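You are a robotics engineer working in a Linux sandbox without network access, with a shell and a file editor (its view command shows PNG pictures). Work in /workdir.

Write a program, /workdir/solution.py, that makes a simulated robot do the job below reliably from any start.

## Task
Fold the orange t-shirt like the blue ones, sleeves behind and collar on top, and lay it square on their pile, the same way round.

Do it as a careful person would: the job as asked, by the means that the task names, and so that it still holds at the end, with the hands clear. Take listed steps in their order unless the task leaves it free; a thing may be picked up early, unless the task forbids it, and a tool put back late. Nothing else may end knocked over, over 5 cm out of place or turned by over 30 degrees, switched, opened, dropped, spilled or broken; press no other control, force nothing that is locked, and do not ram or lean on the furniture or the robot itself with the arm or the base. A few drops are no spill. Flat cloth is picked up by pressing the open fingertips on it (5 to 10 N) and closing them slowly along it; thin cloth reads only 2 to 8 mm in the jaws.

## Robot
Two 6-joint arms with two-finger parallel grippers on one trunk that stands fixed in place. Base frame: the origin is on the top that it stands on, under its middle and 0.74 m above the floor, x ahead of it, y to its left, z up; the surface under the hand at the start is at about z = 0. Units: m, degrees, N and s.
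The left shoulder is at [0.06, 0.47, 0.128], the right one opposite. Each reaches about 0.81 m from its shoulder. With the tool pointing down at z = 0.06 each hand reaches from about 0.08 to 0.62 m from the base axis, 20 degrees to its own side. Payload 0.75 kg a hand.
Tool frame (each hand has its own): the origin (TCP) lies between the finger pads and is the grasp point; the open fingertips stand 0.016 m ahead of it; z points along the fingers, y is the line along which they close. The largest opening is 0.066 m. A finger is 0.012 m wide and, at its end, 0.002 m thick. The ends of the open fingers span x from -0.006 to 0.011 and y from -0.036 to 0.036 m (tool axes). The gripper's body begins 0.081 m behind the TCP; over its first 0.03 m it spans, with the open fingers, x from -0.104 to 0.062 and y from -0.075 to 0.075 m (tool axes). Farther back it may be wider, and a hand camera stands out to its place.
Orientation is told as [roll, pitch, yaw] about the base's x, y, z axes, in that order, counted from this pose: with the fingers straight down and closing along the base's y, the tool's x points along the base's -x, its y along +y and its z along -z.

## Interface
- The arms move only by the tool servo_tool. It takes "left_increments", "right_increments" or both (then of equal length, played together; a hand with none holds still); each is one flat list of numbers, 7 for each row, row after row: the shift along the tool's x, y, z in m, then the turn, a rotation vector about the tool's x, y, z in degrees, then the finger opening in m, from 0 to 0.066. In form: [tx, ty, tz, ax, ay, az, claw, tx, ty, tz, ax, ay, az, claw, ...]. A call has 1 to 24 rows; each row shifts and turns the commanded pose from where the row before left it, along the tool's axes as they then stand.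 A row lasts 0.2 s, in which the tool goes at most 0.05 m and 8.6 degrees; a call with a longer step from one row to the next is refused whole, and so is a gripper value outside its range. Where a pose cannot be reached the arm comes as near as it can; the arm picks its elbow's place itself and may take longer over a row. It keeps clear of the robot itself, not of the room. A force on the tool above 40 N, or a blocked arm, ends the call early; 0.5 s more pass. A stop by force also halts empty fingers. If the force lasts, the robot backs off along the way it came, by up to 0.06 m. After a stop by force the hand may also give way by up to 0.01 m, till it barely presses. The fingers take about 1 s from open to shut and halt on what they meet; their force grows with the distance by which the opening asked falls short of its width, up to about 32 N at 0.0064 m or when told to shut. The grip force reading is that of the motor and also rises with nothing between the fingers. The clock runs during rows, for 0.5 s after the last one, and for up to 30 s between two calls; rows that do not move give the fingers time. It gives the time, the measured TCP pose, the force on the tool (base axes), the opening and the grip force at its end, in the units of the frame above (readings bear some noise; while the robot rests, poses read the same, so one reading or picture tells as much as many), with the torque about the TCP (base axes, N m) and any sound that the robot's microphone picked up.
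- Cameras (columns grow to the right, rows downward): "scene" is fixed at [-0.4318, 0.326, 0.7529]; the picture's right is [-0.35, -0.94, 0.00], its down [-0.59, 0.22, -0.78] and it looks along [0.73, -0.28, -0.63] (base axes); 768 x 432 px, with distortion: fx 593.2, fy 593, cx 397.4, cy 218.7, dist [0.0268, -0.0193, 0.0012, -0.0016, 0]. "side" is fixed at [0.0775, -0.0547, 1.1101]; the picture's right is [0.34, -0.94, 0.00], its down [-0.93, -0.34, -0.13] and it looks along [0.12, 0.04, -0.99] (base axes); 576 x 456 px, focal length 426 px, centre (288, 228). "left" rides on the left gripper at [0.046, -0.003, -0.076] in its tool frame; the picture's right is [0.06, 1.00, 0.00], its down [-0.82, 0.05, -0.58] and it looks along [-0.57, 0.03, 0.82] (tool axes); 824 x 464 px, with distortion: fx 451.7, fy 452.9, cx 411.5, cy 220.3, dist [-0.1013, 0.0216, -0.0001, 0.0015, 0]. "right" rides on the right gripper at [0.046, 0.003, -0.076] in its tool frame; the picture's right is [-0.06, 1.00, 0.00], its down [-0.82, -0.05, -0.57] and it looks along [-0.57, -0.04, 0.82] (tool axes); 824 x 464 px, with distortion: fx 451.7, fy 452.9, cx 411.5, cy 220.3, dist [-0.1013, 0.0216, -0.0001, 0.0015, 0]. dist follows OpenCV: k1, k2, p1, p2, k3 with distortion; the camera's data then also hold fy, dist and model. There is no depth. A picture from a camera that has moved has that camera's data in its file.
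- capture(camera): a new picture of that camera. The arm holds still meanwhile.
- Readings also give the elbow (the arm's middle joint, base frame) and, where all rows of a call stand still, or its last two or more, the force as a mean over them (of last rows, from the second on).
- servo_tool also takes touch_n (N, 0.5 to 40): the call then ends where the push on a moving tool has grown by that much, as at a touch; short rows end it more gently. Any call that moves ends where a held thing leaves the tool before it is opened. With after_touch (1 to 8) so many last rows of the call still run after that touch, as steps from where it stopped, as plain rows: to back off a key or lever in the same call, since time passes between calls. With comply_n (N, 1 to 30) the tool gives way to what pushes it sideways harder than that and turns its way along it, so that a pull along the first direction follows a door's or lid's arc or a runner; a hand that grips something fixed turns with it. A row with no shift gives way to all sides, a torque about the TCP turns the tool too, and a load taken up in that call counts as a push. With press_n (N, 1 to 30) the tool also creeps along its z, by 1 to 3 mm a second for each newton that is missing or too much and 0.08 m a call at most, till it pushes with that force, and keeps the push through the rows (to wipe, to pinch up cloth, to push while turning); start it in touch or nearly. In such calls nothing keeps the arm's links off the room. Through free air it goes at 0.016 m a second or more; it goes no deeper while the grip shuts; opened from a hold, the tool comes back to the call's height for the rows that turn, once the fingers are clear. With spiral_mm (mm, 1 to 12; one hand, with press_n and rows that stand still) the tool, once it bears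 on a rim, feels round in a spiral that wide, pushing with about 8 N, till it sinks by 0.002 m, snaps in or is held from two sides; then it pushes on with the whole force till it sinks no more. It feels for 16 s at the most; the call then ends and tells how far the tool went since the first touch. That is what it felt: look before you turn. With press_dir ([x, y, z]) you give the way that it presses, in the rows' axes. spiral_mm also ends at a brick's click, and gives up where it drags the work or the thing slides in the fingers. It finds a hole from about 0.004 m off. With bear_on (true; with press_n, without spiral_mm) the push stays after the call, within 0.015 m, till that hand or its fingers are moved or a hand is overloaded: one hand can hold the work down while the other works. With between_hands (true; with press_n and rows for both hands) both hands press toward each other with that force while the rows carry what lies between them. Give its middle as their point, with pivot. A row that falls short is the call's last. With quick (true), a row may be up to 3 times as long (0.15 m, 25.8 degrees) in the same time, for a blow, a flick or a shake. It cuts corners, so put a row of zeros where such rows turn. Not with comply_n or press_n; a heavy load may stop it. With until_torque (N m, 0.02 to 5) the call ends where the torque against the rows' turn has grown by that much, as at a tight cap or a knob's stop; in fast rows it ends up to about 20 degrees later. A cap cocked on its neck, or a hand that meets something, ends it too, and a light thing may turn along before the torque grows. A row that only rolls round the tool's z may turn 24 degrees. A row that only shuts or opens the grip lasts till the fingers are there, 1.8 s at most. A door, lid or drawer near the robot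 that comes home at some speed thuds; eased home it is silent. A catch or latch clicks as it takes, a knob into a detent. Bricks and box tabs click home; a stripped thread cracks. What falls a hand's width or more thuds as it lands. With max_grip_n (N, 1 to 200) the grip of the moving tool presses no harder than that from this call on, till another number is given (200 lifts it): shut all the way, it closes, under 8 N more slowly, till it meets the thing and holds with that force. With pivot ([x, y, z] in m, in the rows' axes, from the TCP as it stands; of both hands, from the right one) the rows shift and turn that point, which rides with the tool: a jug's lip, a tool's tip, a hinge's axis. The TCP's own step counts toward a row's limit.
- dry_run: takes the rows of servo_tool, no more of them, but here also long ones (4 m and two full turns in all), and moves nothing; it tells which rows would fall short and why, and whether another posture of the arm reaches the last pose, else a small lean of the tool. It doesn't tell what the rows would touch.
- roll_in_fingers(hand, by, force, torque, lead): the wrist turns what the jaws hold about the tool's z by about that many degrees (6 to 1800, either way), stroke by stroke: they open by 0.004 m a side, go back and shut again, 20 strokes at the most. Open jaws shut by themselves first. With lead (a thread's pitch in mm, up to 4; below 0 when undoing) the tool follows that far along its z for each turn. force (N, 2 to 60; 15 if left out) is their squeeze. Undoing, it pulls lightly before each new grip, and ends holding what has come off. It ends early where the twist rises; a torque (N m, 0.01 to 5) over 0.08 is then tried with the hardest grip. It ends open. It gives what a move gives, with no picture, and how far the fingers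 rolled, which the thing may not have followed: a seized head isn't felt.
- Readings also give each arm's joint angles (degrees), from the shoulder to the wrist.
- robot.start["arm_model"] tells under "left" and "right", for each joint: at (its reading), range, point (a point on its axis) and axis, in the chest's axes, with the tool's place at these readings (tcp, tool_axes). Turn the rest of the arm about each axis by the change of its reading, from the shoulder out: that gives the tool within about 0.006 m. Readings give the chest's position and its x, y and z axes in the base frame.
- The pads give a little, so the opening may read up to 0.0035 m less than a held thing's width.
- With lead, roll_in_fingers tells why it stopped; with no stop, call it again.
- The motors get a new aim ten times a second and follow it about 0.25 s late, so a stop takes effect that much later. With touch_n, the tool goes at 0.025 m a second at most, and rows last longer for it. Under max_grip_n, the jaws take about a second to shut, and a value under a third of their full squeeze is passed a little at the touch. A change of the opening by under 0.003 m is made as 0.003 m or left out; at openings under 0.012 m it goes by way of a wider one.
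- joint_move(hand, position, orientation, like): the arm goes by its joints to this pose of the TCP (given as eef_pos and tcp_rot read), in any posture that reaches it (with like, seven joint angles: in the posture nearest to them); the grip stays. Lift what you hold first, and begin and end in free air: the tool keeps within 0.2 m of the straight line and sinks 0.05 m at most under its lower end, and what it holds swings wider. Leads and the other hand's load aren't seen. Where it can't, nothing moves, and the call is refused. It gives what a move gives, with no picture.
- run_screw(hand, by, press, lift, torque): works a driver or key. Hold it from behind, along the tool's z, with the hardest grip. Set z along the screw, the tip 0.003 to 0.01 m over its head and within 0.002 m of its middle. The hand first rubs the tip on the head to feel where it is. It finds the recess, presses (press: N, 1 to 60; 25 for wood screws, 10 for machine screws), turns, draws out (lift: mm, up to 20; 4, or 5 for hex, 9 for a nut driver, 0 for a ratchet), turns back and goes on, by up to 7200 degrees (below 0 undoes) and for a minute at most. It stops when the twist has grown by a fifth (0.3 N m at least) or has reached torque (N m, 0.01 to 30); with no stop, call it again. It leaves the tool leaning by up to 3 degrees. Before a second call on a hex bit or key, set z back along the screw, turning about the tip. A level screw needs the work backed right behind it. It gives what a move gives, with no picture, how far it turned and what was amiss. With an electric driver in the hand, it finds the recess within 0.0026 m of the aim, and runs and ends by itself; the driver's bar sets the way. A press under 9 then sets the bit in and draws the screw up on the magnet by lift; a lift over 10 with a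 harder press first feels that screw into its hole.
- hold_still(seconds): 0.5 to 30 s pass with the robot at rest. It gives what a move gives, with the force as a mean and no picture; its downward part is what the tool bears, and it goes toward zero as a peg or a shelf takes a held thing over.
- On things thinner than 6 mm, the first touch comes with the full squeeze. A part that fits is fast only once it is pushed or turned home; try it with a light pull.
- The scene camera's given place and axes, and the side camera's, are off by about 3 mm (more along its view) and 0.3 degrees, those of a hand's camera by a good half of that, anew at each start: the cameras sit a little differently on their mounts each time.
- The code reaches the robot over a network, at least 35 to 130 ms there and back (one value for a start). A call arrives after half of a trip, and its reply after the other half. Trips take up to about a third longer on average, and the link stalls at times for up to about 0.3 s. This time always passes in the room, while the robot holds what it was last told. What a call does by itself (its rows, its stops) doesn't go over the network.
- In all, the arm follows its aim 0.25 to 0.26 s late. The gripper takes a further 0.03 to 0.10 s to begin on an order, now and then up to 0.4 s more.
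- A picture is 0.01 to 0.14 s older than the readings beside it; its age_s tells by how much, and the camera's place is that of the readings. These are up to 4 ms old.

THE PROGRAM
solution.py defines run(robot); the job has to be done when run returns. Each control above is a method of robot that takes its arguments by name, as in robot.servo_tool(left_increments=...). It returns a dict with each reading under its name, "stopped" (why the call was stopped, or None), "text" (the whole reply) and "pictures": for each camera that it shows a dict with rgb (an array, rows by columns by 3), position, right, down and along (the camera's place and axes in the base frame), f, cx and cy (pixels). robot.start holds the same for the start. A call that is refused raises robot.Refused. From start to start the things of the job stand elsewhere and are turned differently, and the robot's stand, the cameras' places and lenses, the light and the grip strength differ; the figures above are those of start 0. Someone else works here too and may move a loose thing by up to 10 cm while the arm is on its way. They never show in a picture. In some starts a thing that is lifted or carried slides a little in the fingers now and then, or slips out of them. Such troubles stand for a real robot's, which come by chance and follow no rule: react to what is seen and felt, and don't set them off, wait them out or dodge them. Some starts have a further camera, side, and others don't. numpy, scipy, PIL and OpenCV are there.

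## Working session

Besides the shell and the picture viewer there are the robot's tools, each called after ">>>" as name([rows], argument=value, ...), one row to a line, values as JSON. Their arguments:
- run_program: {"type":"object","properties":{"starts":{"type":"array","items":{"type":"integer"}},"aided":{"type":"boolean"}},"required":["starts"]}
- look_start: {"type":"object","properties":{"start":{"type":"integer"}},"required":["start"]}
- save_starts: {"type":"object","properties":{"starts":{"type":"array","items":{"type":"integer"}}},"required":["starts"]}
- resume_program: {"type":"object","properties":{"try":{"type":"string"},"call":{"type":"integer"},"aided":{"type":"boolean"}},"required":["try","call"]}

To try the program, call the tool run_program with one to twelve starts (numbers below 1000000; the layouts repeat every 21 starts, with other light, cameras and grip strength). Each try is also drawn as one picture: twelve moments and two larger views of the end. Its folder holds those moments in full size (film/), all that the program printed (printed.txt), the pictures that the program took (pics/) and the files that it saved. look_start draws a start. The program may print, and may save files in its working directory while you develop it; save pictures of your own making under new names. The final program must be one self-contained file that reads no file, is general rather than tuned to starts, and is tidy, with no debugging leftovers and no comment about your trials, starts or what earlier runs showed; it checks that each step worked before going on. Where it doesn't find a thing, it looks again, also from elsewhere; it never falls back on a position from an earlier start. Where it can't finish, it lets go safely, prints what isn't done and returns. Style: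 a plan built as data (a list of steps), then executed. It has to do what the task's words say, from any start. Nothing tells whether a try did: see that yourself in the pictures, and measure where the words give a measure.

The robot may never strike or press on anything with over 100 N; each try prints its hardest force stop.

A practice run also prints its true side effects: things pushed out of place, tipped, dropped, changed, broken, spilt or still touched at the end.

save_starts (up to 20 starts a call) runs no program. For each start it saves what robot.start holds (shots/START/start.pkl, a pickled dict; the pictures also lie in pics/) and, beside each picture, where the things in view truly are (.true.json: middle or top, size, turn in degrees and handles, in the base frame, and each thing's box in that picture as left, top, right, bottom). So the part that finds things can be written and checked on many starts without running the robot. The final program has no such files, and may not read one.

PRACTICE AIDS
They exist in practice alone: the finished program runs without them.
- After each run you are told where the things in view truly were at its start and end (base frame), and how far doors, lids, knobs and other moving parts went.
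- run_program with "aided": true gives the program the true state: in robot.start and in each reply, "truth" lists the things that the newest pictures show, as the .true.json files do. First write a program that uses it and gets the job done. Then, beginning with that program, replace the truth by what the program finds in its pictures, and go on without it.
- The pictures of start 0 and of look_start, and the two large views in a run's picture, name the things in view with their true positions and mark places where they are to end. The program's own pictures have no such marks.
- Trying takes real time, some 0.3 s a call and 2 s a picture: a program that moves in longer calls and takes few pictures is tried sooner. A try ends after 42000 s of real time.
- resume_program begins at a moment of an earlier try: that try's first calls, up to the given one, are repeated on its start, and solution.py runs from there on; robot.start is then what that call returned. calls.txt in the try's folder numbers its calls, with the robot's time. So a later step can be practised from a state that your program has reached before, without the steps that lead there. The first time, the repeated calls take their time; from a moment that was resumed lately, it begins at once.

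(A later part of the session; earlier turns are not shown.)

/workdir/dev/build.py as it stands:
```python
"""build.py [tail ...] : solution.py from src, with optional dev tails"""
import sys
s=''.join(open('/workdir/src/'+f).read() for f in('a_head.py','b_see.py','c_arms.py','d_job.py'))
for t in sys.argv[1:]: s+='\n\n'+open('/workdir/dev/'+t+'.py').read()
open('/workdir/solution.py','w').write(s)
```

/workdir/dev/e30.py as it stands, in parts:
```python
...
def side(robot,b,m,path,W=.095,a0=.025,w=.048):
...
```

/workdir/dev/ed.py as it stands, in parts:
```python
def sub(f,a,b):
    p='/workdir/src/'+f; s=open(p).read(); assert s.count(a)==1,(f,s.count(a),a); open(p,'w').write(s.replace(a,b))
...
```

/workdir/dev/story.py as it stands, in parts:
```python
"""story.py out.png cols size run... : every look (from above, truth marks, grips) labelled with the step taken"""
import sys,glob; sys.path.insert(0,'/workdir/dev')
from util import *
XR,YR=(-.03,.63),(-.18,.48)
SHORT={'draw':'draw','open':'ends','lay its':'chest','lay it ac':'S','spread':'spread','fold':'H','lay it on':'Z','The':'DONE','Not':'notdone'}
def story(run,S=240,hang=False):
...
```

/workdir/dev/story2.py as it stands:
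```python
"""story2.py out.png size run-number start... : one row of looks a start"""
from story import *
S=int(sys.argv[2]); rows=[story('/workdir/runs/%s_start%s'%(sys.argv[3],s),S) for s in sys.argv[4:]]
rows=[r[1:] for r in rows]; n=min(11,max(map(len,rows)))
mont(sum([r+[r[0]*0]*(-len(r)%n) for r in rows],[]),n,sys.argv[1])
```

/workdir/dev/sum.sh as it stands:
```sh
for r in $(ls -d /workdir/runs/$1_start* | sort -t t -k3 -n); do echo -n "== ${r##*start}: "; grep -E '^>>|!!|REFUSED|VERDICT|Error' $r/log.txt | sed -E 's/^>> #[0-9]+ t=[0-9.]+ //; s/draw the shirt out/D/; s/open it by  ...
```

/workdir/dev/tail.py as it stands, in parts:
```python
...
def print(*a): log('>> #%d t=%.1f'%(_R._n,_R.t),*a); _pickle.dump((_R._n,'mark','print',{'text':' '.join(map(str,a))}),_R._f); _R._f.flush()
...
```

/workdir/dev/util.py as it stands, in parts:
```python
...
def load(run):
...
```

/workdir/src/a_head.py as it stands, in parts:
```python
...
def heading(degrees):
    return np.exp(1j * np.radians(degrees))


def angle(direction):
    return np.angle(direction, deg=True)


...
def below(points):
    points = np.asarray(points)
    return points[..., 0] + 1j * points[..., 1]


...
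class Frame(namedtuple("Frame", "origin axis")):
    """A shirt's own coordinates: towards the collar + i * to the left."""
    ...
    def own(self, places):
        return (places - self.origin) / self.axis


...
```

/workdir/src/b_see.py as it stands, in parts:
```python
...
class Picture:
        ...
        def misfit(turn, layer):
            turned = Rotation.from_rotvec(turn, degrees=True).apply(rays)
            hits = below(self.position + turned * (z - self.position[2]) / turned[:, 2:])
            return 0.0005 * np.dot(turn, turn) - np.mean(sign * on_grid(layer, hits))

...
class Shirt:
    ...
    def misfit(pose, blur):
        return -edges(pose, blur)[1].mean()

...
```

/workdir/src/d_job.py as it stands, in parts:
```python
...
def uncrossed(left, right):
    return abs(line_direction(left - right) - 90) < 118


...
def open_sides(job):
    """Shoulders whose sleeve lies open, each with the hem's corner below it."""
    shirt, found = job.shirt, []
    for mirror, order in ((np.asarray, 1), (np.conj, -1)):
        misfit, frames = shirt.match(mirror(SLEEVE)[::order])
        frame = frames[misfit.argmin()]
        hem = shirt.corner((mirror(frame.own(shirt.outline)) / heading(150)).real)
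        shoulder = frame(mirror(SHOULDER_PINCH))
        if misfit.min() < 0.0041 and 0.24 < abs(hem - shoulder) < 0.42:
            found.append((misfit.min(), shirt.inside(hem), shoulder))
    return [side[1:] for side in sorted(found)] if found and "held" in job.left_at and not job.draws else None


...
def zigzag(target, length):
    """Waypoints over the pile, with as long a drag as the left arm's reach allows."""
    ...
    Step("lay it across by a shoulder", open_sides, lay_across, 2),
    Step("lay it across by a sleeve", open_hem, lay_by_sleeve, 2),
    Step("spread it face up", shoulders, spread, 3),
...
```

```bash
cd /workdir/dev; cat > /tmp/e2.py <<'EOF'
import sys; sys.path.insert(0,'/workdir/dev')
from ed import *
sub('d_job.py','if misfit.min() < 0.0041 and 0.24 < abs(hem - shoulder) < 0.42:','if misfit.min() < 0.0041 and 0.24 < abs(hem - shoulder) < 0.42 and uncrossed(hem, shoulder):')
EOF
python3 /tmp/e2.py; cd /workdir
sed -i 's#s/lay it across by one side/S/;#s/lay it across by (one side|a shoulder)/S/; s/lay it across by a sleeve/V/;#' dev/sum.sh
sed -i "s/'lay it ac':'S'/'lay it across by a sl':'V','lay it ac':'S'/" dev/story.py
python3 dev/build.py tail short; python3 dev/fake2.py | grep -E '>>|Error|Trace'
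python3 dev/build.py; python3 - <<'EOF'
import sys,pickle,json,glob; sys.path.insert(0,'/workdir')
import numpy as np, solution as S
np.set_printoptions(precision=3,suppress=True,linewidth=200)
for k in range(21):
    f=glob.glob('/workdir/shots/%d/pics/*side.true.json'%k)
    if not f: continue
    T=json.load(open(f[0])); T=T if isinstance(T,list) else T.get('things',T)
    p=[o for o in T if 'blue' in o['name'] and o['centre'][2]>.02][0]
    pile=S.Frame(S.below(p['centre']),S.heading(p['yaw']+90))
    w=S.zigzag(S.Frame(pile((.175-.23)/2),pile.axis),.15)
    print(k,np.round(pile.origin,3),round(p['yaw']+90),'b:',np.round([pile.own(x[0]).imag for x in w],3),'dir',np.round([x[1]-S.angle(pile.axis) for x in w]),'over',np.round(w[0][0],3))
EOF
```

```text
>> #5 t=1.3 draw the shirt out
>> #19 t=20.5 open it by its ends
>> #37 t=37.5 lay it across by a shoulder
>> #55 t=55.5 spread it face up
>> #76 t=80.7 spread it face up
>> #94 t=99.1 draw the shirt out
>> #108 t=117.5 draw the shirt out
>> #129 t=140.4 draw the shirt out
>> #150 t=163.3 draw the shirt out
>> #171 t=186.2 draw the shirt out
>> #192 t=209.1 draw the shirt out
>> #213 t=232.0 Not done: the shirt does not lie neatly folded on the pile.
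0 (0.259-0.218j) -17 b: [ 0.044 -0.002 -0.058 -0.091 -0.07  -0.015  0.046  0.079] dir [ 0. -8. 11. 18. 12.  3.  0. -4.] over (0.256-0.171j)
1 (0.073-0.228j) 15 b: [ 0.017  0.012 -0.068 -0.125 -0.09  -0.026  0.048  0.079] dir [ 0. -5.  6. 10.  7.  1.  0. -4.] over (0.21-0.173j)
2 (0.207-0.188j) -6 b: [ 0.063  0.014 -0.069 -0.127 -0.092 -0.027  0.048  0.079] dir [ 0. -4.  6. 10.  6.  1.  0. -4.] over (0.21-0.125j)
3 (0.233-0.251j) -14 b: [ 0.034 -0.012 -0.052 -0.07  -0.057 -0.008  0.045  0.078] dir [  0. -11.  14.  24.  16.   4.   0.  -4.] over (0.225-0.214j)
4 (0.099-0.216j) -17 b: [ 0.088  0.009 -0.066 -0.116 -0.086 -0.024  0.048  0.079] dir [ 0. -5.  7. 12.  8.  2.  0. -4.] over (0.21-0.157j)
5 (0.24-0.265j) 0 b: [ 0.03  -0.015 -0.05  -0.062 -0.053 -0.005  0.045  0.078] dir [  0. -12.  15.  26.  17.   4.   0.  -4.] over (0.222-0.235j)
6 (0.156-0.177j) -7 b: [ 0.077  0.021 -0.074 -0.142 -0.102 -0.033  0.049  0.08 ] dir [ 0. -2.  3.  7.  3.  1.  0. -4.] over (0.21-0.106j)
7 (0.24-0.138j) 26 b: [ 0.073  0.03  -0.08  -0.165 -0.115 -0.04   0.05   0.08 ] dir [ 0.  0.  0.  0.  0.  0.  0. -4.] over (0.21-0.072j)
8 (0.199-0.216j) 28 b: [ 0.037  0.013 -0.069 -0.126 -0.091 -0.027  0.048  0.079] dir [ 0. -4.  6.  9.  7.  1.  0. -4.] over (0.21-0.169j)
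9 (0.192-0.201j) -18 b: [ 0.062  0.01  -0.067 -0.119 -0.088 -0.025  0.048  0.079] dir [ 0. -5.  7. 12.  8.  2.  0. -4.] over (0.21-0.141j)
10 (0.252-0.206j) 1 b: [ 0.051  0.004 -0.062 -0.105 -0.078 -0.02   0.047  0.079] dir [ 0. -7.  9. 15. 10.  2.  0. -4.] over (0.236-0.156j)
11 (0.254-0.226j) -25 b: [ 0.041 -0.005 -0.057 -0.085 -0.066 -0.013  0.046  0.078] dir [ 0. -9. 12. 20. 13.  3.  0. -4.] over (0.257-0.182j)
12 (0.071-0.226j) -21 b: [ 0.101  0.006 -0.064 -0.11  -0.081 -0.021  0.047  0.079] dir [ 0. -6.  8. 14.  9.  2.  0. -4.] over (0.21-0.171j)
13 (0.179-0.214j) -27 b: [ 0.063  0.007 -0.065 -0.112 -0.083 -0.022  0.047  0.079] dir [ 0. -6.  8. 14.  9.  2.  0. -4.] over (0.21-0.159j)
14 (0.151-0.202j) 27 b: [ 0.024  0.022 -0.074 -0.146 -0.103 -0.034  0.049  0.08 ] dir [ 0. -2.  3.  5.  3.  1.  0. -4.] over (0.21-0.145j)
15 (0.165-0.236j) 4 b: [ 0.044  0.002 -0.061 -0.1   -0.076 -0.018  0.047  0.079] dir [ 0. -7. 10. 16. 11.  2.  0. -4.] over (0.21-0.189j)
16 (0.151-0.214j) 31 b: [ 0.014  0.02  -0.073 -0.141 -0.101 -0.032  0.049  0.08 ] dir [ 0. -3.  4.  6.  4.  1.  0. -4.] over (0.21-0.162j)
17 (0.108-0.205j) 8 b: [ 0.047  0.016 -0.071 -0.134 -0.096 -0.029  0.048  0.079] dir [ 0. -3.  5.  8.  5.  1.  0. -4.] over (0.21-0.143j)
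18 (0.22-0.255j) -15 b: [ 0.033 -0.012 -0.052 -0.069 -0.056 -0.007  0.045  0.078] dir [  0. -11.  15.  24.  16.   4.   0.  -4.] over (0.212-0.219j)
19 (0.266-0.271j) 17 b: [ 0.03  -0.015 -0.05  -0.062 -0.052 -0.005  0.045  0.078] dir [  0. -12.  15.  26.  17.   4.   0.  -4.] over (0.24-0.247j)
20 (0.222-0.246j) 9 b: [ 0.039 -0.005 -0.057 -0.085 -0.066 -0.013  0.046  0.078] dir [ 0. -9. 12. 20. 13.  3.  0. -4.] over (0.21-0.208j)
```

```bash
cd /workdir; python3 dev/build.py tail short; wc -l solution.py
```

```text
1185 solution.py
```

>>> run_program(starts=[64,66,67,68,70,72,74,75,77,81,82,83], aided=true)

```text
start 64: the program ran to its end; ended at 327 s after 229 calls; force stops 0; side effects: none; picture: runs/052_start64/film.png
truly, at the start (base frame, m): orange t-shirt middle [0.12, 0.149, 0.028], its own corners (two of the hem, then the upper outer ends) [[0.072, 0.13, 0.002], [0.106, 0.181, 0.002], [0.073, 0.21, 0.01], [0.118, 0.08, 0.001]], the middle of its top edge [0.182, 0.154, 0.016], 20% lying open; shallow washing basket middle [0.43, 0.6, 0.03], turned -90.0 degrees; folded blue t-shirt middle [0.073, -0.228, 0.031], turned -75.0 degrees
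truly, at the end (base frame, m): orange t-shirt middle [0.391, -0.009, 0.021], its own corners (two of the hem, then the upper outer ends) [[0.337, 0.092, 0.002], [0.314, 0.029, 0.001], [0.446, 0.08, 0.01], [0.398, 0.063, 0.007]], the middle of its top edge [0.544, 0.001, 0.009], 28% lying open; shallow washing basket middle [0.43, 0.6, 0.03], turned -90.0 degrees

start 66: the program ran to its end; ended at 285 s after 210 calls; force stops 0; side effects: none; picture: runs/052_start66/film.png
truly, at the start (base frame, m): orange t-shirt middle [0.219, 0.025, 0.028], its own corners (two of the hem, then the upper outer ends) [[0.181, -0.01, 0.002], [0.194, 0.05, 0.002], [0.154, 0.066, 0.01], [0.242, -0.04, 0.001]], the middle of its top edge [0.275, 0.052, 0.016], 20% lying open; folded blue t-shirt middle [0.233, -0.251, 0.031], turned -104.0 degrees; folded blue t-shirt middle [0.231, -0.249, 0.01], turned -107.0 degrees; shallow washing basket middle [0.48, 0.55, 0.03], turned -90.0 degrees
truly, at the end (base frame, m): orange t-shirt middle [0.446, -0.018, 0.025], its own corners (two of the hem, then the upper outer ends) [[0.499, 0.058, 0.007], [0.452, 0.071, 0.002], [0.419, 0.029, 0.001], [0.392, 0.067, 0.001]], the middle of its top edge [0.576, -0.05, 0.002], 20% lying open; shallow washing basket middle [0.48, 0.55, 0.03], turned -90.0 degrees; folded blue t-shirt middle [0.233, -0.251, 0.031], turned -104.0 degrees; folded blue t-shirt middle [0.231, -0.249, 0.01], turned -107.0 degrees

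start 67: the program ran to its end; ended at 319 s after 229 calls; force stops 0; side effects: none; picture: runs/052_start67/film.png
truly, at the start (base frame, m): orange t-shirt middle [0.069, 0.162, 0.028], its own corners (two of the hem, then the upper outer ends) [[0.037, 0.122, 0.002], [0.041, 0.184, 0.002], [-0.001, 0.193, 0.01], [0.102, 0.102, 0.001]], the middle of its top edge [0.121, 0.197, 0.015], 20% lying open; folded blue t-shirt middle [0.099, -0.216, 0.031], turned -107.0 degrees; folded blue t-shirt middle [0.097, -0.212, 0.01], turned -109.0 degrees
truly, at the end (base frame, m): orange t-shirt middle [0.402, 0.194, 0.019], its own corners (two of the hem, then the upper outer ends) [[0.451, 0.26, 0.01], [0.411, 0.359, 0.009], [0.406, 0.381, 0.013], [0.507, 0.06, 0.05]], the middle of its top edge [0.442, 0.178, 0.003], 26% lying open; shallow washing basket middle [0.43, 0.65, 0.03], turned -90.0 degrees

start 68: the program ran to its end; ended at 313 s after 225 calls; force stops 0; side effects: none; picture: runs/052_start68/film.png
truly, at the start (base frame, m): orange t-shirt middle [0.237, 0.173, 0.028], its own corners (two of the hem, then the upper outer ends) [[0.193, 0.146, 0.002], [0.218, 0.202, 0.002], [0.182, 0.226, 0.01], [0.246, 0.104, 0.001]], the middle of its top edge [0.298, 0.187, 0.016], 20% lying open; folded blue t-shirt middle [0.24, -0.265, 0.031], turned -90.0 degrees; folded blue t-shirt middle [0.239, -0.263, 0.01], turned -92.0 degrees; shallow washing basket middle [0.48, 0.65, 0.03], turned -90.0 degrees
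truly, at the end (base frame, m): orange t-shirt middle [0.344, 0.126, 0.008], its own corners (two of the hem, then the upper outer ends) [[0.197, 0.327, 0.023], [0.465, 0.343, 0.012], [0.487, 0.053, 0.026], [0.282, 0.032, 0.001]], the middle of its top edge [0.379, -0.013, 0.002], 73% lying open; shallow washing basket middle [0.48, 0.65, 0.03], turned -90.0 degrees; folded blue t-shirt middle [0.24, -0.265, 0.031], turned -90.0 degrees; folded blue t-shirt middle [0.239, -0.263, 0.01], turned -92.0 degrees

start 70: the program ran to its end; ended at 290 s after 202 calls; force stops 0; side effects: none; picture: runs/052_start70/film.png
truly, at the start (base frame, m): orange t-shirt middle [0.158, 0.177, 0.028], its own corners (two of the hem, then the upper outer ends) [[0.121, 0.141, 0.002], [0.133, 0.201, 0.002], [0.092, 0.215, 0.01], [0.183, 0.112, 0.001]], the middle of its top edge [0.214, 0.205, 0.015], 20% lying open; folded blue t-shirt middle [0.24, -0.138, 0.031], turned -64.0 degrees; folded blue t-shirt middle [0.237, -0.138, 0.01], turned -66.0 degrees; shallow washing basket middle [0.48, 0.65, 0.03], turned -90.0 degrees
truly, at the end (base frame, m): orange t-shirt middle [0.384, 0.057, 0.015], its own corners (two of the hem, then the upper outer ends) [[0.201, 0.198, 0.01], [0.298, 0.056, 0.004], [0.49, -0.053, 0.036], [0.328, 0.201, 0.009]], the middle of its top edge [0.397, -0.007, 0.026], 36% lying open; shallow washing basket middle [0.48, 0.65, 0.03], turned -90.0 degrees

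start 72: the program ran to its end; ended at 289 s after 206 calls; force stops 0; side effects: none; picture: runs/052_start72/film.png
truly, at the start (base frame, m): orange t-shirt middle [0.23, 0.156, 0.028], its own corners (two of the hem, then the upper outer ends) [[0.181, 0.14, 0.002], [0.218, 0.189, 0.002], [0.187, 0.22, 0.01], [0.224, 0.088, 0.001]], the middle of its top edge [0.292, 0.158, 0.016], 20% lying open; folded blue t-shirt middle [0.192, -0.201, 0.031], turned -108.0 degrees; folded blue t-shirt middle [0.19, -0.196, 0.01], turned -111.0 degrees
truly, at the end (base frame, m): orange t-shirt middle [0.351, 0.092, 0.016], its own corners (two of the hem, then the upper outer ends) [[0.288, 0.137, 0.017], [0.168, 0.169, 0.002], [0.265, 0.222, 0.006], [0.504, -0.084, 0.028]], the middle of its top edge [0.426, 0.128, 0.002], 38% lying open; shallow washing basket middle [0.48, 0.65, 0.03], turned -90.0 degrees; folded blue t-shirt middle [0.192, -0.201, 0.031], turned -108.0 degrees

start 74: the program ran to its end; ended at 303 s after 208 calls; force stops 0; side effects: none; picture: runs/052_start74/film.png
truly, at the start (base frame, m): orange t-shirt middle [0.162, 0.073, 0.028], its own corners (two of the hem, then the upper outer ends) [[0.139, 0.027, 0.002], [0.13, 0.087, 0.002], [0.087, 0.087, 0.01], [0.207, 0.02, 0.001]], the middle of its top edge [0.205, 0.118, 0.015], 20% lying open; folded blue t-shirt middle [0.254, -0.226, 0.031], turned -115.0 degrees; folded blue t-shirt middle [0.252, -0.218, 0.01], turned -118.0 degrees; shallow washing basket middle [0.48, 0.55, 0.03], turned -90.0 degrees
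truly, at the end (base frame, m): orange t-shirt middle [0.403, 0.05, 0.015], its own corners (two of the hem, then the upper outer ends) [[0.307, 0.243, 0.005], [0.3, 0.061, 0.01], [0.491, -0.047, 0.012], [0.33, 0.167, 0.001]], the middle of its top edge [0.363, -0.018, 0.009], 32% lying open; shallow washing basket middle [0.48, 0.55, 0.03], turned -90.0 degrees; folded blue t-shirt middle [0.254, -0.226, 0.031], turned -115.0 degrees; folded blue t-shirt middle [0.252, -0.218, 0.01], turned -118.0 degrees

start 75: the program ran to its end; ended at 331 s after 243 calls; force stops 0; side effects: none; picture: runs/052_start75/film.png
truly, at the start (base frame, m): orange t-shirt middle [0.187, 0.094, 0.028], its own corners (two of the hem, then the upper outer ends) [[0.145, 0.065, 0.002], [0.167, 0.123, 0.002], [0.129, 0.144, 0.01], [0.2, 0.027, 0.001]], the middle of its top edge [0.247, 0.113, 0.015], 20% lying open; shallow washing basket middle [0.43, 0.6, 0.03], turned -90.0 degrees; folded blue t-shirt middle [0.071, -0.226, 0.031], turned -111.0 degrees
truly, at the end (base frame, m): orange t-shirt middle [0.349, 0.206, 0.015], its own corners (two of the hem, then the upper outer ends) [[0.22, 0.044, 0.008], [0.502, 0.0, 0.002], [0.333, 0.222, 0.001], [0.258, 0.389, 0.013]], the middle of its top edge [0.37, 0.363, 0.002], 51% lying open; shallow washing basket middle [0.43, 0.6, 0.03], turned -90.0 degrees

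start 77: the program ran to its end; ended at 305 s after 211 calls; force stops 0; side effects: none; picture: runs/052_start77/film.png
truly, at the start (base frame, m): orange t-shirt middle [0.112, 0.142, 0.028], its own corners (two of the hem, then the upper outer ends) [[0.091, 0.095, 0.002], [0.08, 0.155, 0.002], [0.037, 0.154, 0.01], [0.159, 0.091, 0.001]], the middle of its top edge [0.154, 0.189, 0.016], 20% lying open; folded blue t-shirt middle [0.151, -0.202, 0.031], turned -63.0 degrees; folded blue t-shirt middle [0.147, -0.204, 0.01], turned -65.0 degrees; shallow washing basket middle [0.43, 0.6, 0.03], turned -90.0 degrees
truly, at the end (base frame, m): orange t-shirt middle [0.35, 0.153, 0.012], its own corners (two of the hem, then the upper outer ends) [[0.339, 0.155, 0.028], [0.511, 0.036, 0.027], [0.19, -0.024, 0.003], [0.425, 0.371, 0.01]], the middle of its top edge [0.217, 0.236, 0.002], 61% lying open; shallow washing basket middle [0.43, 0.6, 0.03], turned -90.0 degrees

start 81: the program ran to its end; ended at 310 s after 220 calls; force stops 0; side effects: none; picture: runs/052_start81/film.png
truly, at the start (base frame, m): orange t-shirt middle [0.245, 0.071, 0.028], its own corners (two of the hem, then the upper outer ends) [[0.212, 0.032, 0.002], [0.218, 0.093, 0.002], [0.176, 0.104, 0.01], [0.276, 0.01, 0.001]], the middle of its top edge [0.298, 0.105, 0.016], 20% lying open; folded blue t-shirt middle [0.22, -0.255, 0.031], turned -105.0 degrees; folded blue t-shirt middle [0.219, -0.252, 0.01], turned -108.0 degrees; shallow washing basket middle [0.48, 0.55, 0.03], turned -90.0 degrees
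truly, at the end (base frame, m): orange t-shirt middle [0.4, 0.049, 0.016], its own corners (two of the hem, then the upper outer ends) [[0.293, 0.209, 0.002], [0.285, 0.184, 0.002], [0.379, 0.09, 0.043], [0.408, 0.05, 0.046]], the middle of its top edge [0.51, -0.055, 0.042], 37% lying open; shallow washing basket middle [0.48, 0.55, 0.03], turned -90.0 degrees; folded blue t-shirt middle [0.22, -0.255, 0.031], turned -105.0 degrees; folded blue t-shirt middle [0.219, -0.252, 0.01], turned -108.0 degrees

start 82: the program ran to its end; ended at 383 s after 267 calls; force stops 0; side effects: none; picture: runs/052_start82/film.png
truly, at the start (base frame, m): orange t-shirt middle [0.213, 0.08, 0.028], its own corners (two of the hem, then the upper outer ends) [[0.17, 0.053, 0.002], [0.194, 0.11, 0.002], [0.157, 0.133, 0.01], [0.224, 0.012, 0.001]], the middle of its top edge [0.274, 0.096, 0.016], 20% lying open; folded blue t-shirt middle [0.266, -0.271, 0.031], turned -73.0 degrees; folded blue t-shirt middle [0.264, -0.264, 0.01], turned -76.0 degrees
truly, at the end (base frame, m): orange t-shirt middle [0.346, 0.188, 0.007], its own corners (two of the hem, then the upper outer ends) [[0.158, 0.345, 0.005], [0.164, 0.037, 0.001], [0.424, -0.037, 0.018], [0.421, 0.398, 0.009]], the middle of its top edge [0.47, 0.18, 0.028], 83% lying open; shallow washing basket middle [0.48, 0.55, 0.03], turned -90.0 degrees; folded blue t-shirt middle [0.266, -0.271, 0.031], turned -73.0 degrees; folded blue t-shirt middle [0.264, -0.264, 0.01], turned -76.0 degrees

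start 83: the program ran to its end; ended at 337 s after 220 calls; force stops 0; side effects: none; picture: runs/052_start83/film.png
truly, at the start (base frame, m): orange t-shirt middle [0.228, 0.053, 0.028], its own corners (two of the hem, then the upper outer ends) [[0.183, 0.027, 0.002], [0.21, 0.083, 0.002], [0.174, 0.107, 0.01], [0.236, -0.016, 0.001]], the middle of its top edge [0.289, 0.066, 0.015], 20% lying open; folded blue t-shirt middle [0.222, -0.246, 0.031], turned -81.0 degrees; shallow washing basket middle [0.48, 0.55, 0.03], turned -90.0 degrees; folded blue t-shirt middle [0.222, -0.237, 0.01], turned -84.0 degrees
truly, at the end (base frame, m): orange t-shirt middle [0.352, 0.102, 0.016], its own corners (two of the hem, then the upper outer ends) [[0.223, 0.285, 0.002], [0.362, 0.181, 0.002], [0.55, -0.074, 0.03], [0.213, 0.238, 0.004]], the middle of its top edge [0.32, 0.017, 0.002], 37% lying open; shallow washing basket middle [0.48, 0.55, 0.03], turned -90.0 degrees; folded blue t-shirt middle [0.222, -0.246, 0.031], turned -81.0 degrees
```

```bash
cd /workdir; bash dev/sum.sh 052; python3 dev/story2.py view/a.png 168 052 64 66 67 68 70 72; python3 dev/story2.py view/b.png 168 052 74 75 77 81 82 83
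```

```text
== 64: D D D E D E S P H Z VERDICT True D NOT t=326.7 real=4622
== 66: D E V   !! #45 servo_tool: left hand out of reach, approached as far as the arm can: row 9 (row 9: the arm would mee   !! #46 servo_tool: right hand out of reach, approached as far as the arm can: row 1 (row 1: the arm would me   a place was out of reach   !! #48 servo_tool: left hand out of reach, approached as far as the arm can: row 4 (row 4: the arm would mee V   !! #56 servo_tool: stopped in row 9 (left hand): the arm was blocked (arm near the other arm); the commanded   stopped in row 9 (left hand): the arm was blocked (arm near the other arm); the commanded pose is now the me D E S P H Z VERDICT True D NOT t=285.2 real=3906
== 67: D E V S D E D E D D E NOT t=319.4 real=4215
== 68: D E V P S D D E S (dry l other) (dry l other) P V NOT t=312.3 real=4541
== 70: D E V   !! #45 servo_tool: left hand out of reach, approached as far as the arm can: row 9 (row 9: the arm would mee D E D E D D E D NOT t=289.6 real=4245
== 72: D E V S D D D E D E D NOT t=289.2 real=4107
== 74: D E V S   the place to pinch is out of reach D E D E V D E D NOT t=303.2 real=4042
== 75: D D E S P H Z VERDICT True D   the right hand holds no cloth VERDICT True D D E NOT t=331.2 real=4610
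== 77: D E V P P D E D E D E NOT t=304.4 real=4445
== 81: D E D E S P H Z VERDICT True D D D NOT t=309.4 real=4505
== 82: D E D E V S P D E S P NOT t=383.3 real=4147
== 83: D D D D D E D E D E D NOT t=336.8 real=4381
```

View /workdir/view/a.png

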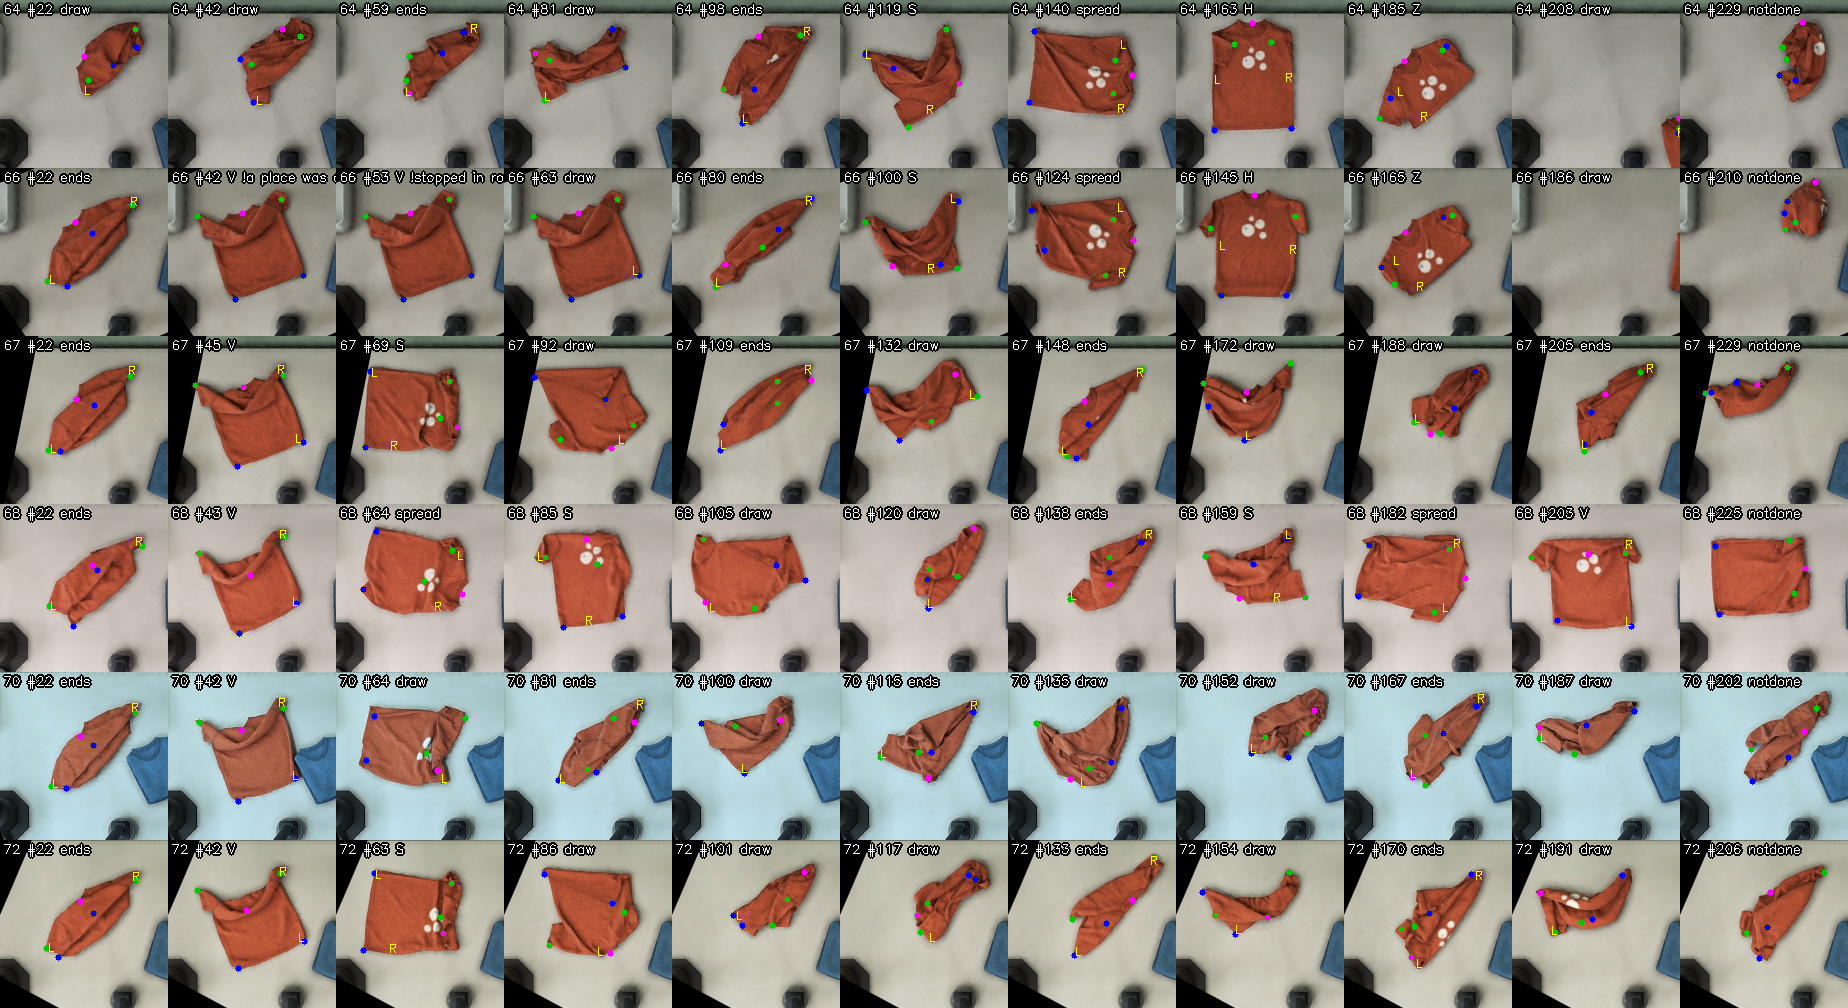

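View /workdir/view/b.png

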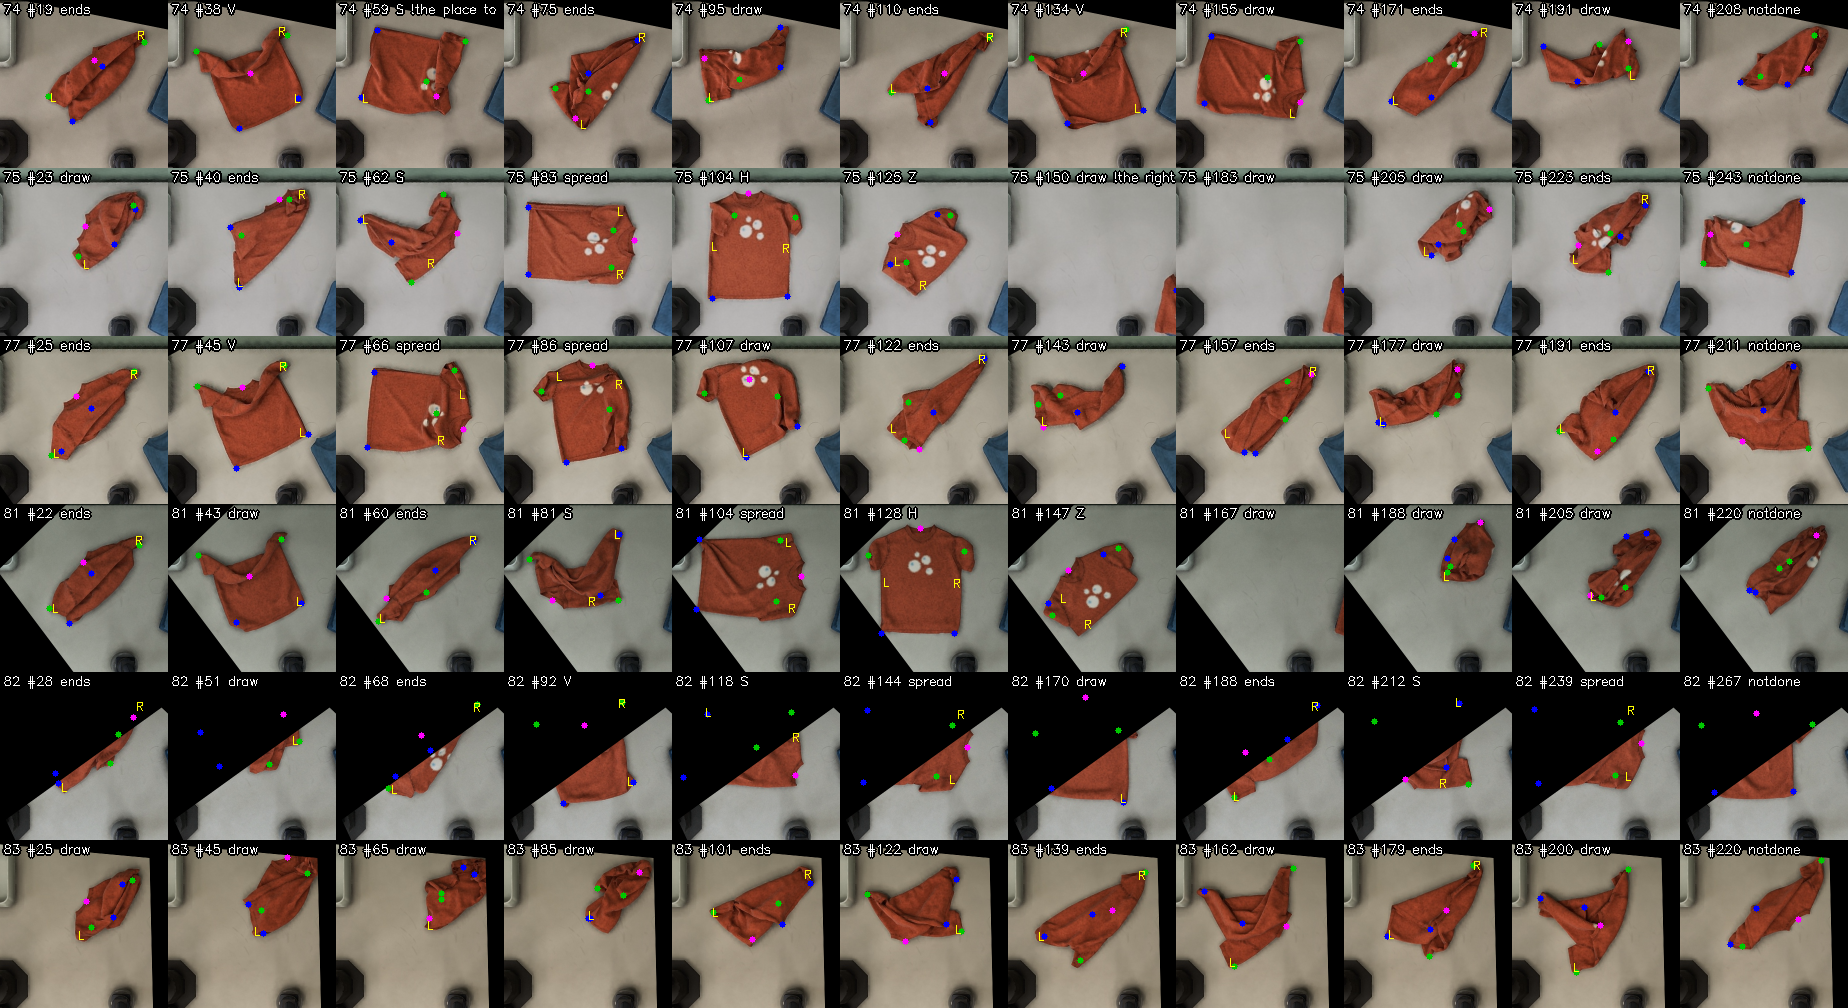

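```bash
cd /workdir; python3 dev/pack.py view/b.png '052*'; grep -n -i -B1 -A14 'hem' src_036/d_job.py | grep -n -i -E 'def |Step\(' ; grep -n 'Step(' src_03*/d_job.py; grep -n -i 'hem' dev/e*.py | head -20
```

```text
64 #208 ('top', 0.085, 'open', 0.3) b [[104, 110, 113, 111, 109], [-89, -86, -82, -76, -62]] a [[102, 99, 105, 111, 98], [-130, -129, -129, -129, -64]] box (113, -90) (118, -130)
66 #186 ('top', 0.103, 'open', 0.28) b [[110, 106, 101, 97, 93], [-69, -86, -101, -107, -69]] a [[107, 98, 106, 127, 79], [-118, -106, -104, -89, -77]] box (111, -109) (137, -118)
75 #150 ('top', 0.079, 'open', 0.32) b [[119, 119, 111, 106, 101], [-87, -92, -95, -90, -63]] a [[101, 111, 125, 127, 121], [-121, -109, -103, -97, -71]] box (123, -96) (128, -123)
81 #167 ('top', 0.093, 'open', 0.27) b [[98, 99, 99, 98, 99], [-93, -94, -79, -78, -69]] a [[89, 92, 88, 88, 87], [-126, -127, -126, -125, -79]] box (103, -96) (99, -127)
1:88-def long_ends(job):
10:97-def shoulders(job, arc=0.135):
18:141-def halved_frame(job):
36:252:def fold_hem_behind(job, found):
53:310-    Step("spread it face up", own_shoulders, spread, 3),
54:311:    Step("fold the hem behind", spread_frame, fold_hem_behind, 3),
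55:312-    Step("lay it on the pile with the sleeves behind", halved_frame, lay_on_pile, 3),
60:317-def take_next_step(job):
70:329-def let_go(job):
src_036/d_job.py:307:    Step("draw the shirt out", tips, draw_out, 1),
src_036/d_job.py:308:    Step("open it by its ends", long_ends, open_by_ends, 2),
src_036/d_job.py:309:    Step("lay its chest open", shoulders, lay_chest_open, 2),
src_036/d_job.py:310:    Step("spread it face up", own_shoulders, spread, 3),
src_036/d_job.py:311:    Step("fold the hem behind", spread_frame, fold_hem_behind, 3),
src_036/d_job.py:312:    Step("lay it on the pile with the sleeves behind", halved_frame, lay_on_pile, 3),
src_037/d_job.py:311:    Step("draw the shirt out", tips, draw_out, 1),
src_037/d_job.py:312:    Step("open it by its ends", long_ends, open_by_ends, 2),
src_037/d_job.py:313:    Step("lay its chest open", shoulders, lay_chest_open, 2),
src_037/d_job.py:314:    Step("spread it face up", own_shoulders, spread, 3),
src_037/d_job.py:315:    Step("fold the hem behind", spread_frame, fold_hem_behind, 3),
src_037/d_job.py:316:    Step("lay it on the pile with the sleeves behind", halved_frame, lay_on_pile, 3),
src_038/d_job.py:303:    Step("draw the shirt out", tips, draw_out, 1),
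src_038/d_job.py:304:    Step("open it by its ends", long_ends, open_by_ends, 2),
src_038/d_job.py:305:    Step("lay it across by one side", open_sides, lay_across, 3),
src_038/d_job.py:306:    Step("spread it face up", shoulders, spread, 3),
src_038/d_job.py:307:    Step("fold the hem behind", spread_frame, fold_hem_behind, 3),
src_038/d_job.py:308:    Step("lay it on the pile with the sleeves behind", halved_frame, lay_on_pile, 3),
dev/e15.py:5:    F,q=hem_frame(m,G.u); L=span(q,b=.06)[1]; W=.093; a0,a1=.024,L-.05
dev/e16.py:2:    F,q=hem_frame(m,(1,0)); W=.097; nk=np.mean([span(q,b=x)[1] for x in(-.055,.055)]); c=span(q,a=nk-.17).mean()
dev/e16.py:10:    F,q=hem_frame(m,T.u); L=np.mean([span(q,b=x)[1] for x in(-.055,.055)]); low=L-.225; e=span(q,a=low); log('L',L)
dev/e16.py:16:    F,q=hem_frame(m,G.u); L=np.mean([span(q,b=x)[1] for x in(-.055,.055)]); a=L-.055; e=span(q,a=a); log('L',L,e)
dev/e16.py:24:    F,q=hem_frame(m,(1,0)); low=.188; e=span(q,a=low); G=Frame((.228,.088),45)
dev/e16.py:30:    F,q=hem_frame(m,G.u); L=span(q,b=.06)[1]; W=.093; a0,a1=.022,L-.055; log('L',L)
dev/e18.py:2:    F,q=hem_frame(m,(1,0)); W=.097; nk=np.mean([span(q,b=x)[1] for x in(-.055,.055)]); c=span(q,a=nk-.17).mean()
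dev/e20.py:2:    F,q=hem_frame(m,(1,0)); W=.097; nk=np.mean([span(q,b=x)[1] for x in(-.055,.055)]); c=span(q,a=nk-.17).mean()
dev/e29.py:9:    F,q=hem_frame(m,(1,0)); low=.172; e=span(q,a=low); G=Frame((.228,.088),45)
dev/e29.py:16:    F,q=hem_frame(m,45); L=np.mean([span(q,b=x)[1] for x in(-.055,.055)]); a0,a1=.022,L-.052; log('L',L)
dev/e30.py:7:    F,q=hem_frame(m,45); L=np.mean([span(q,b=x)[1] for x in(-.055,.055)]); a1=L-.052; log('L',L)
dev/e9.py:63:        pinch(b,{'left':(p,None)}); carry(b,'left',F(a,2*sg*W-bb)-p,.6*(abs(bb)-W),.012); letgo(b,['left']); park(b,['left']); m=look(b,'hem '+h)
```

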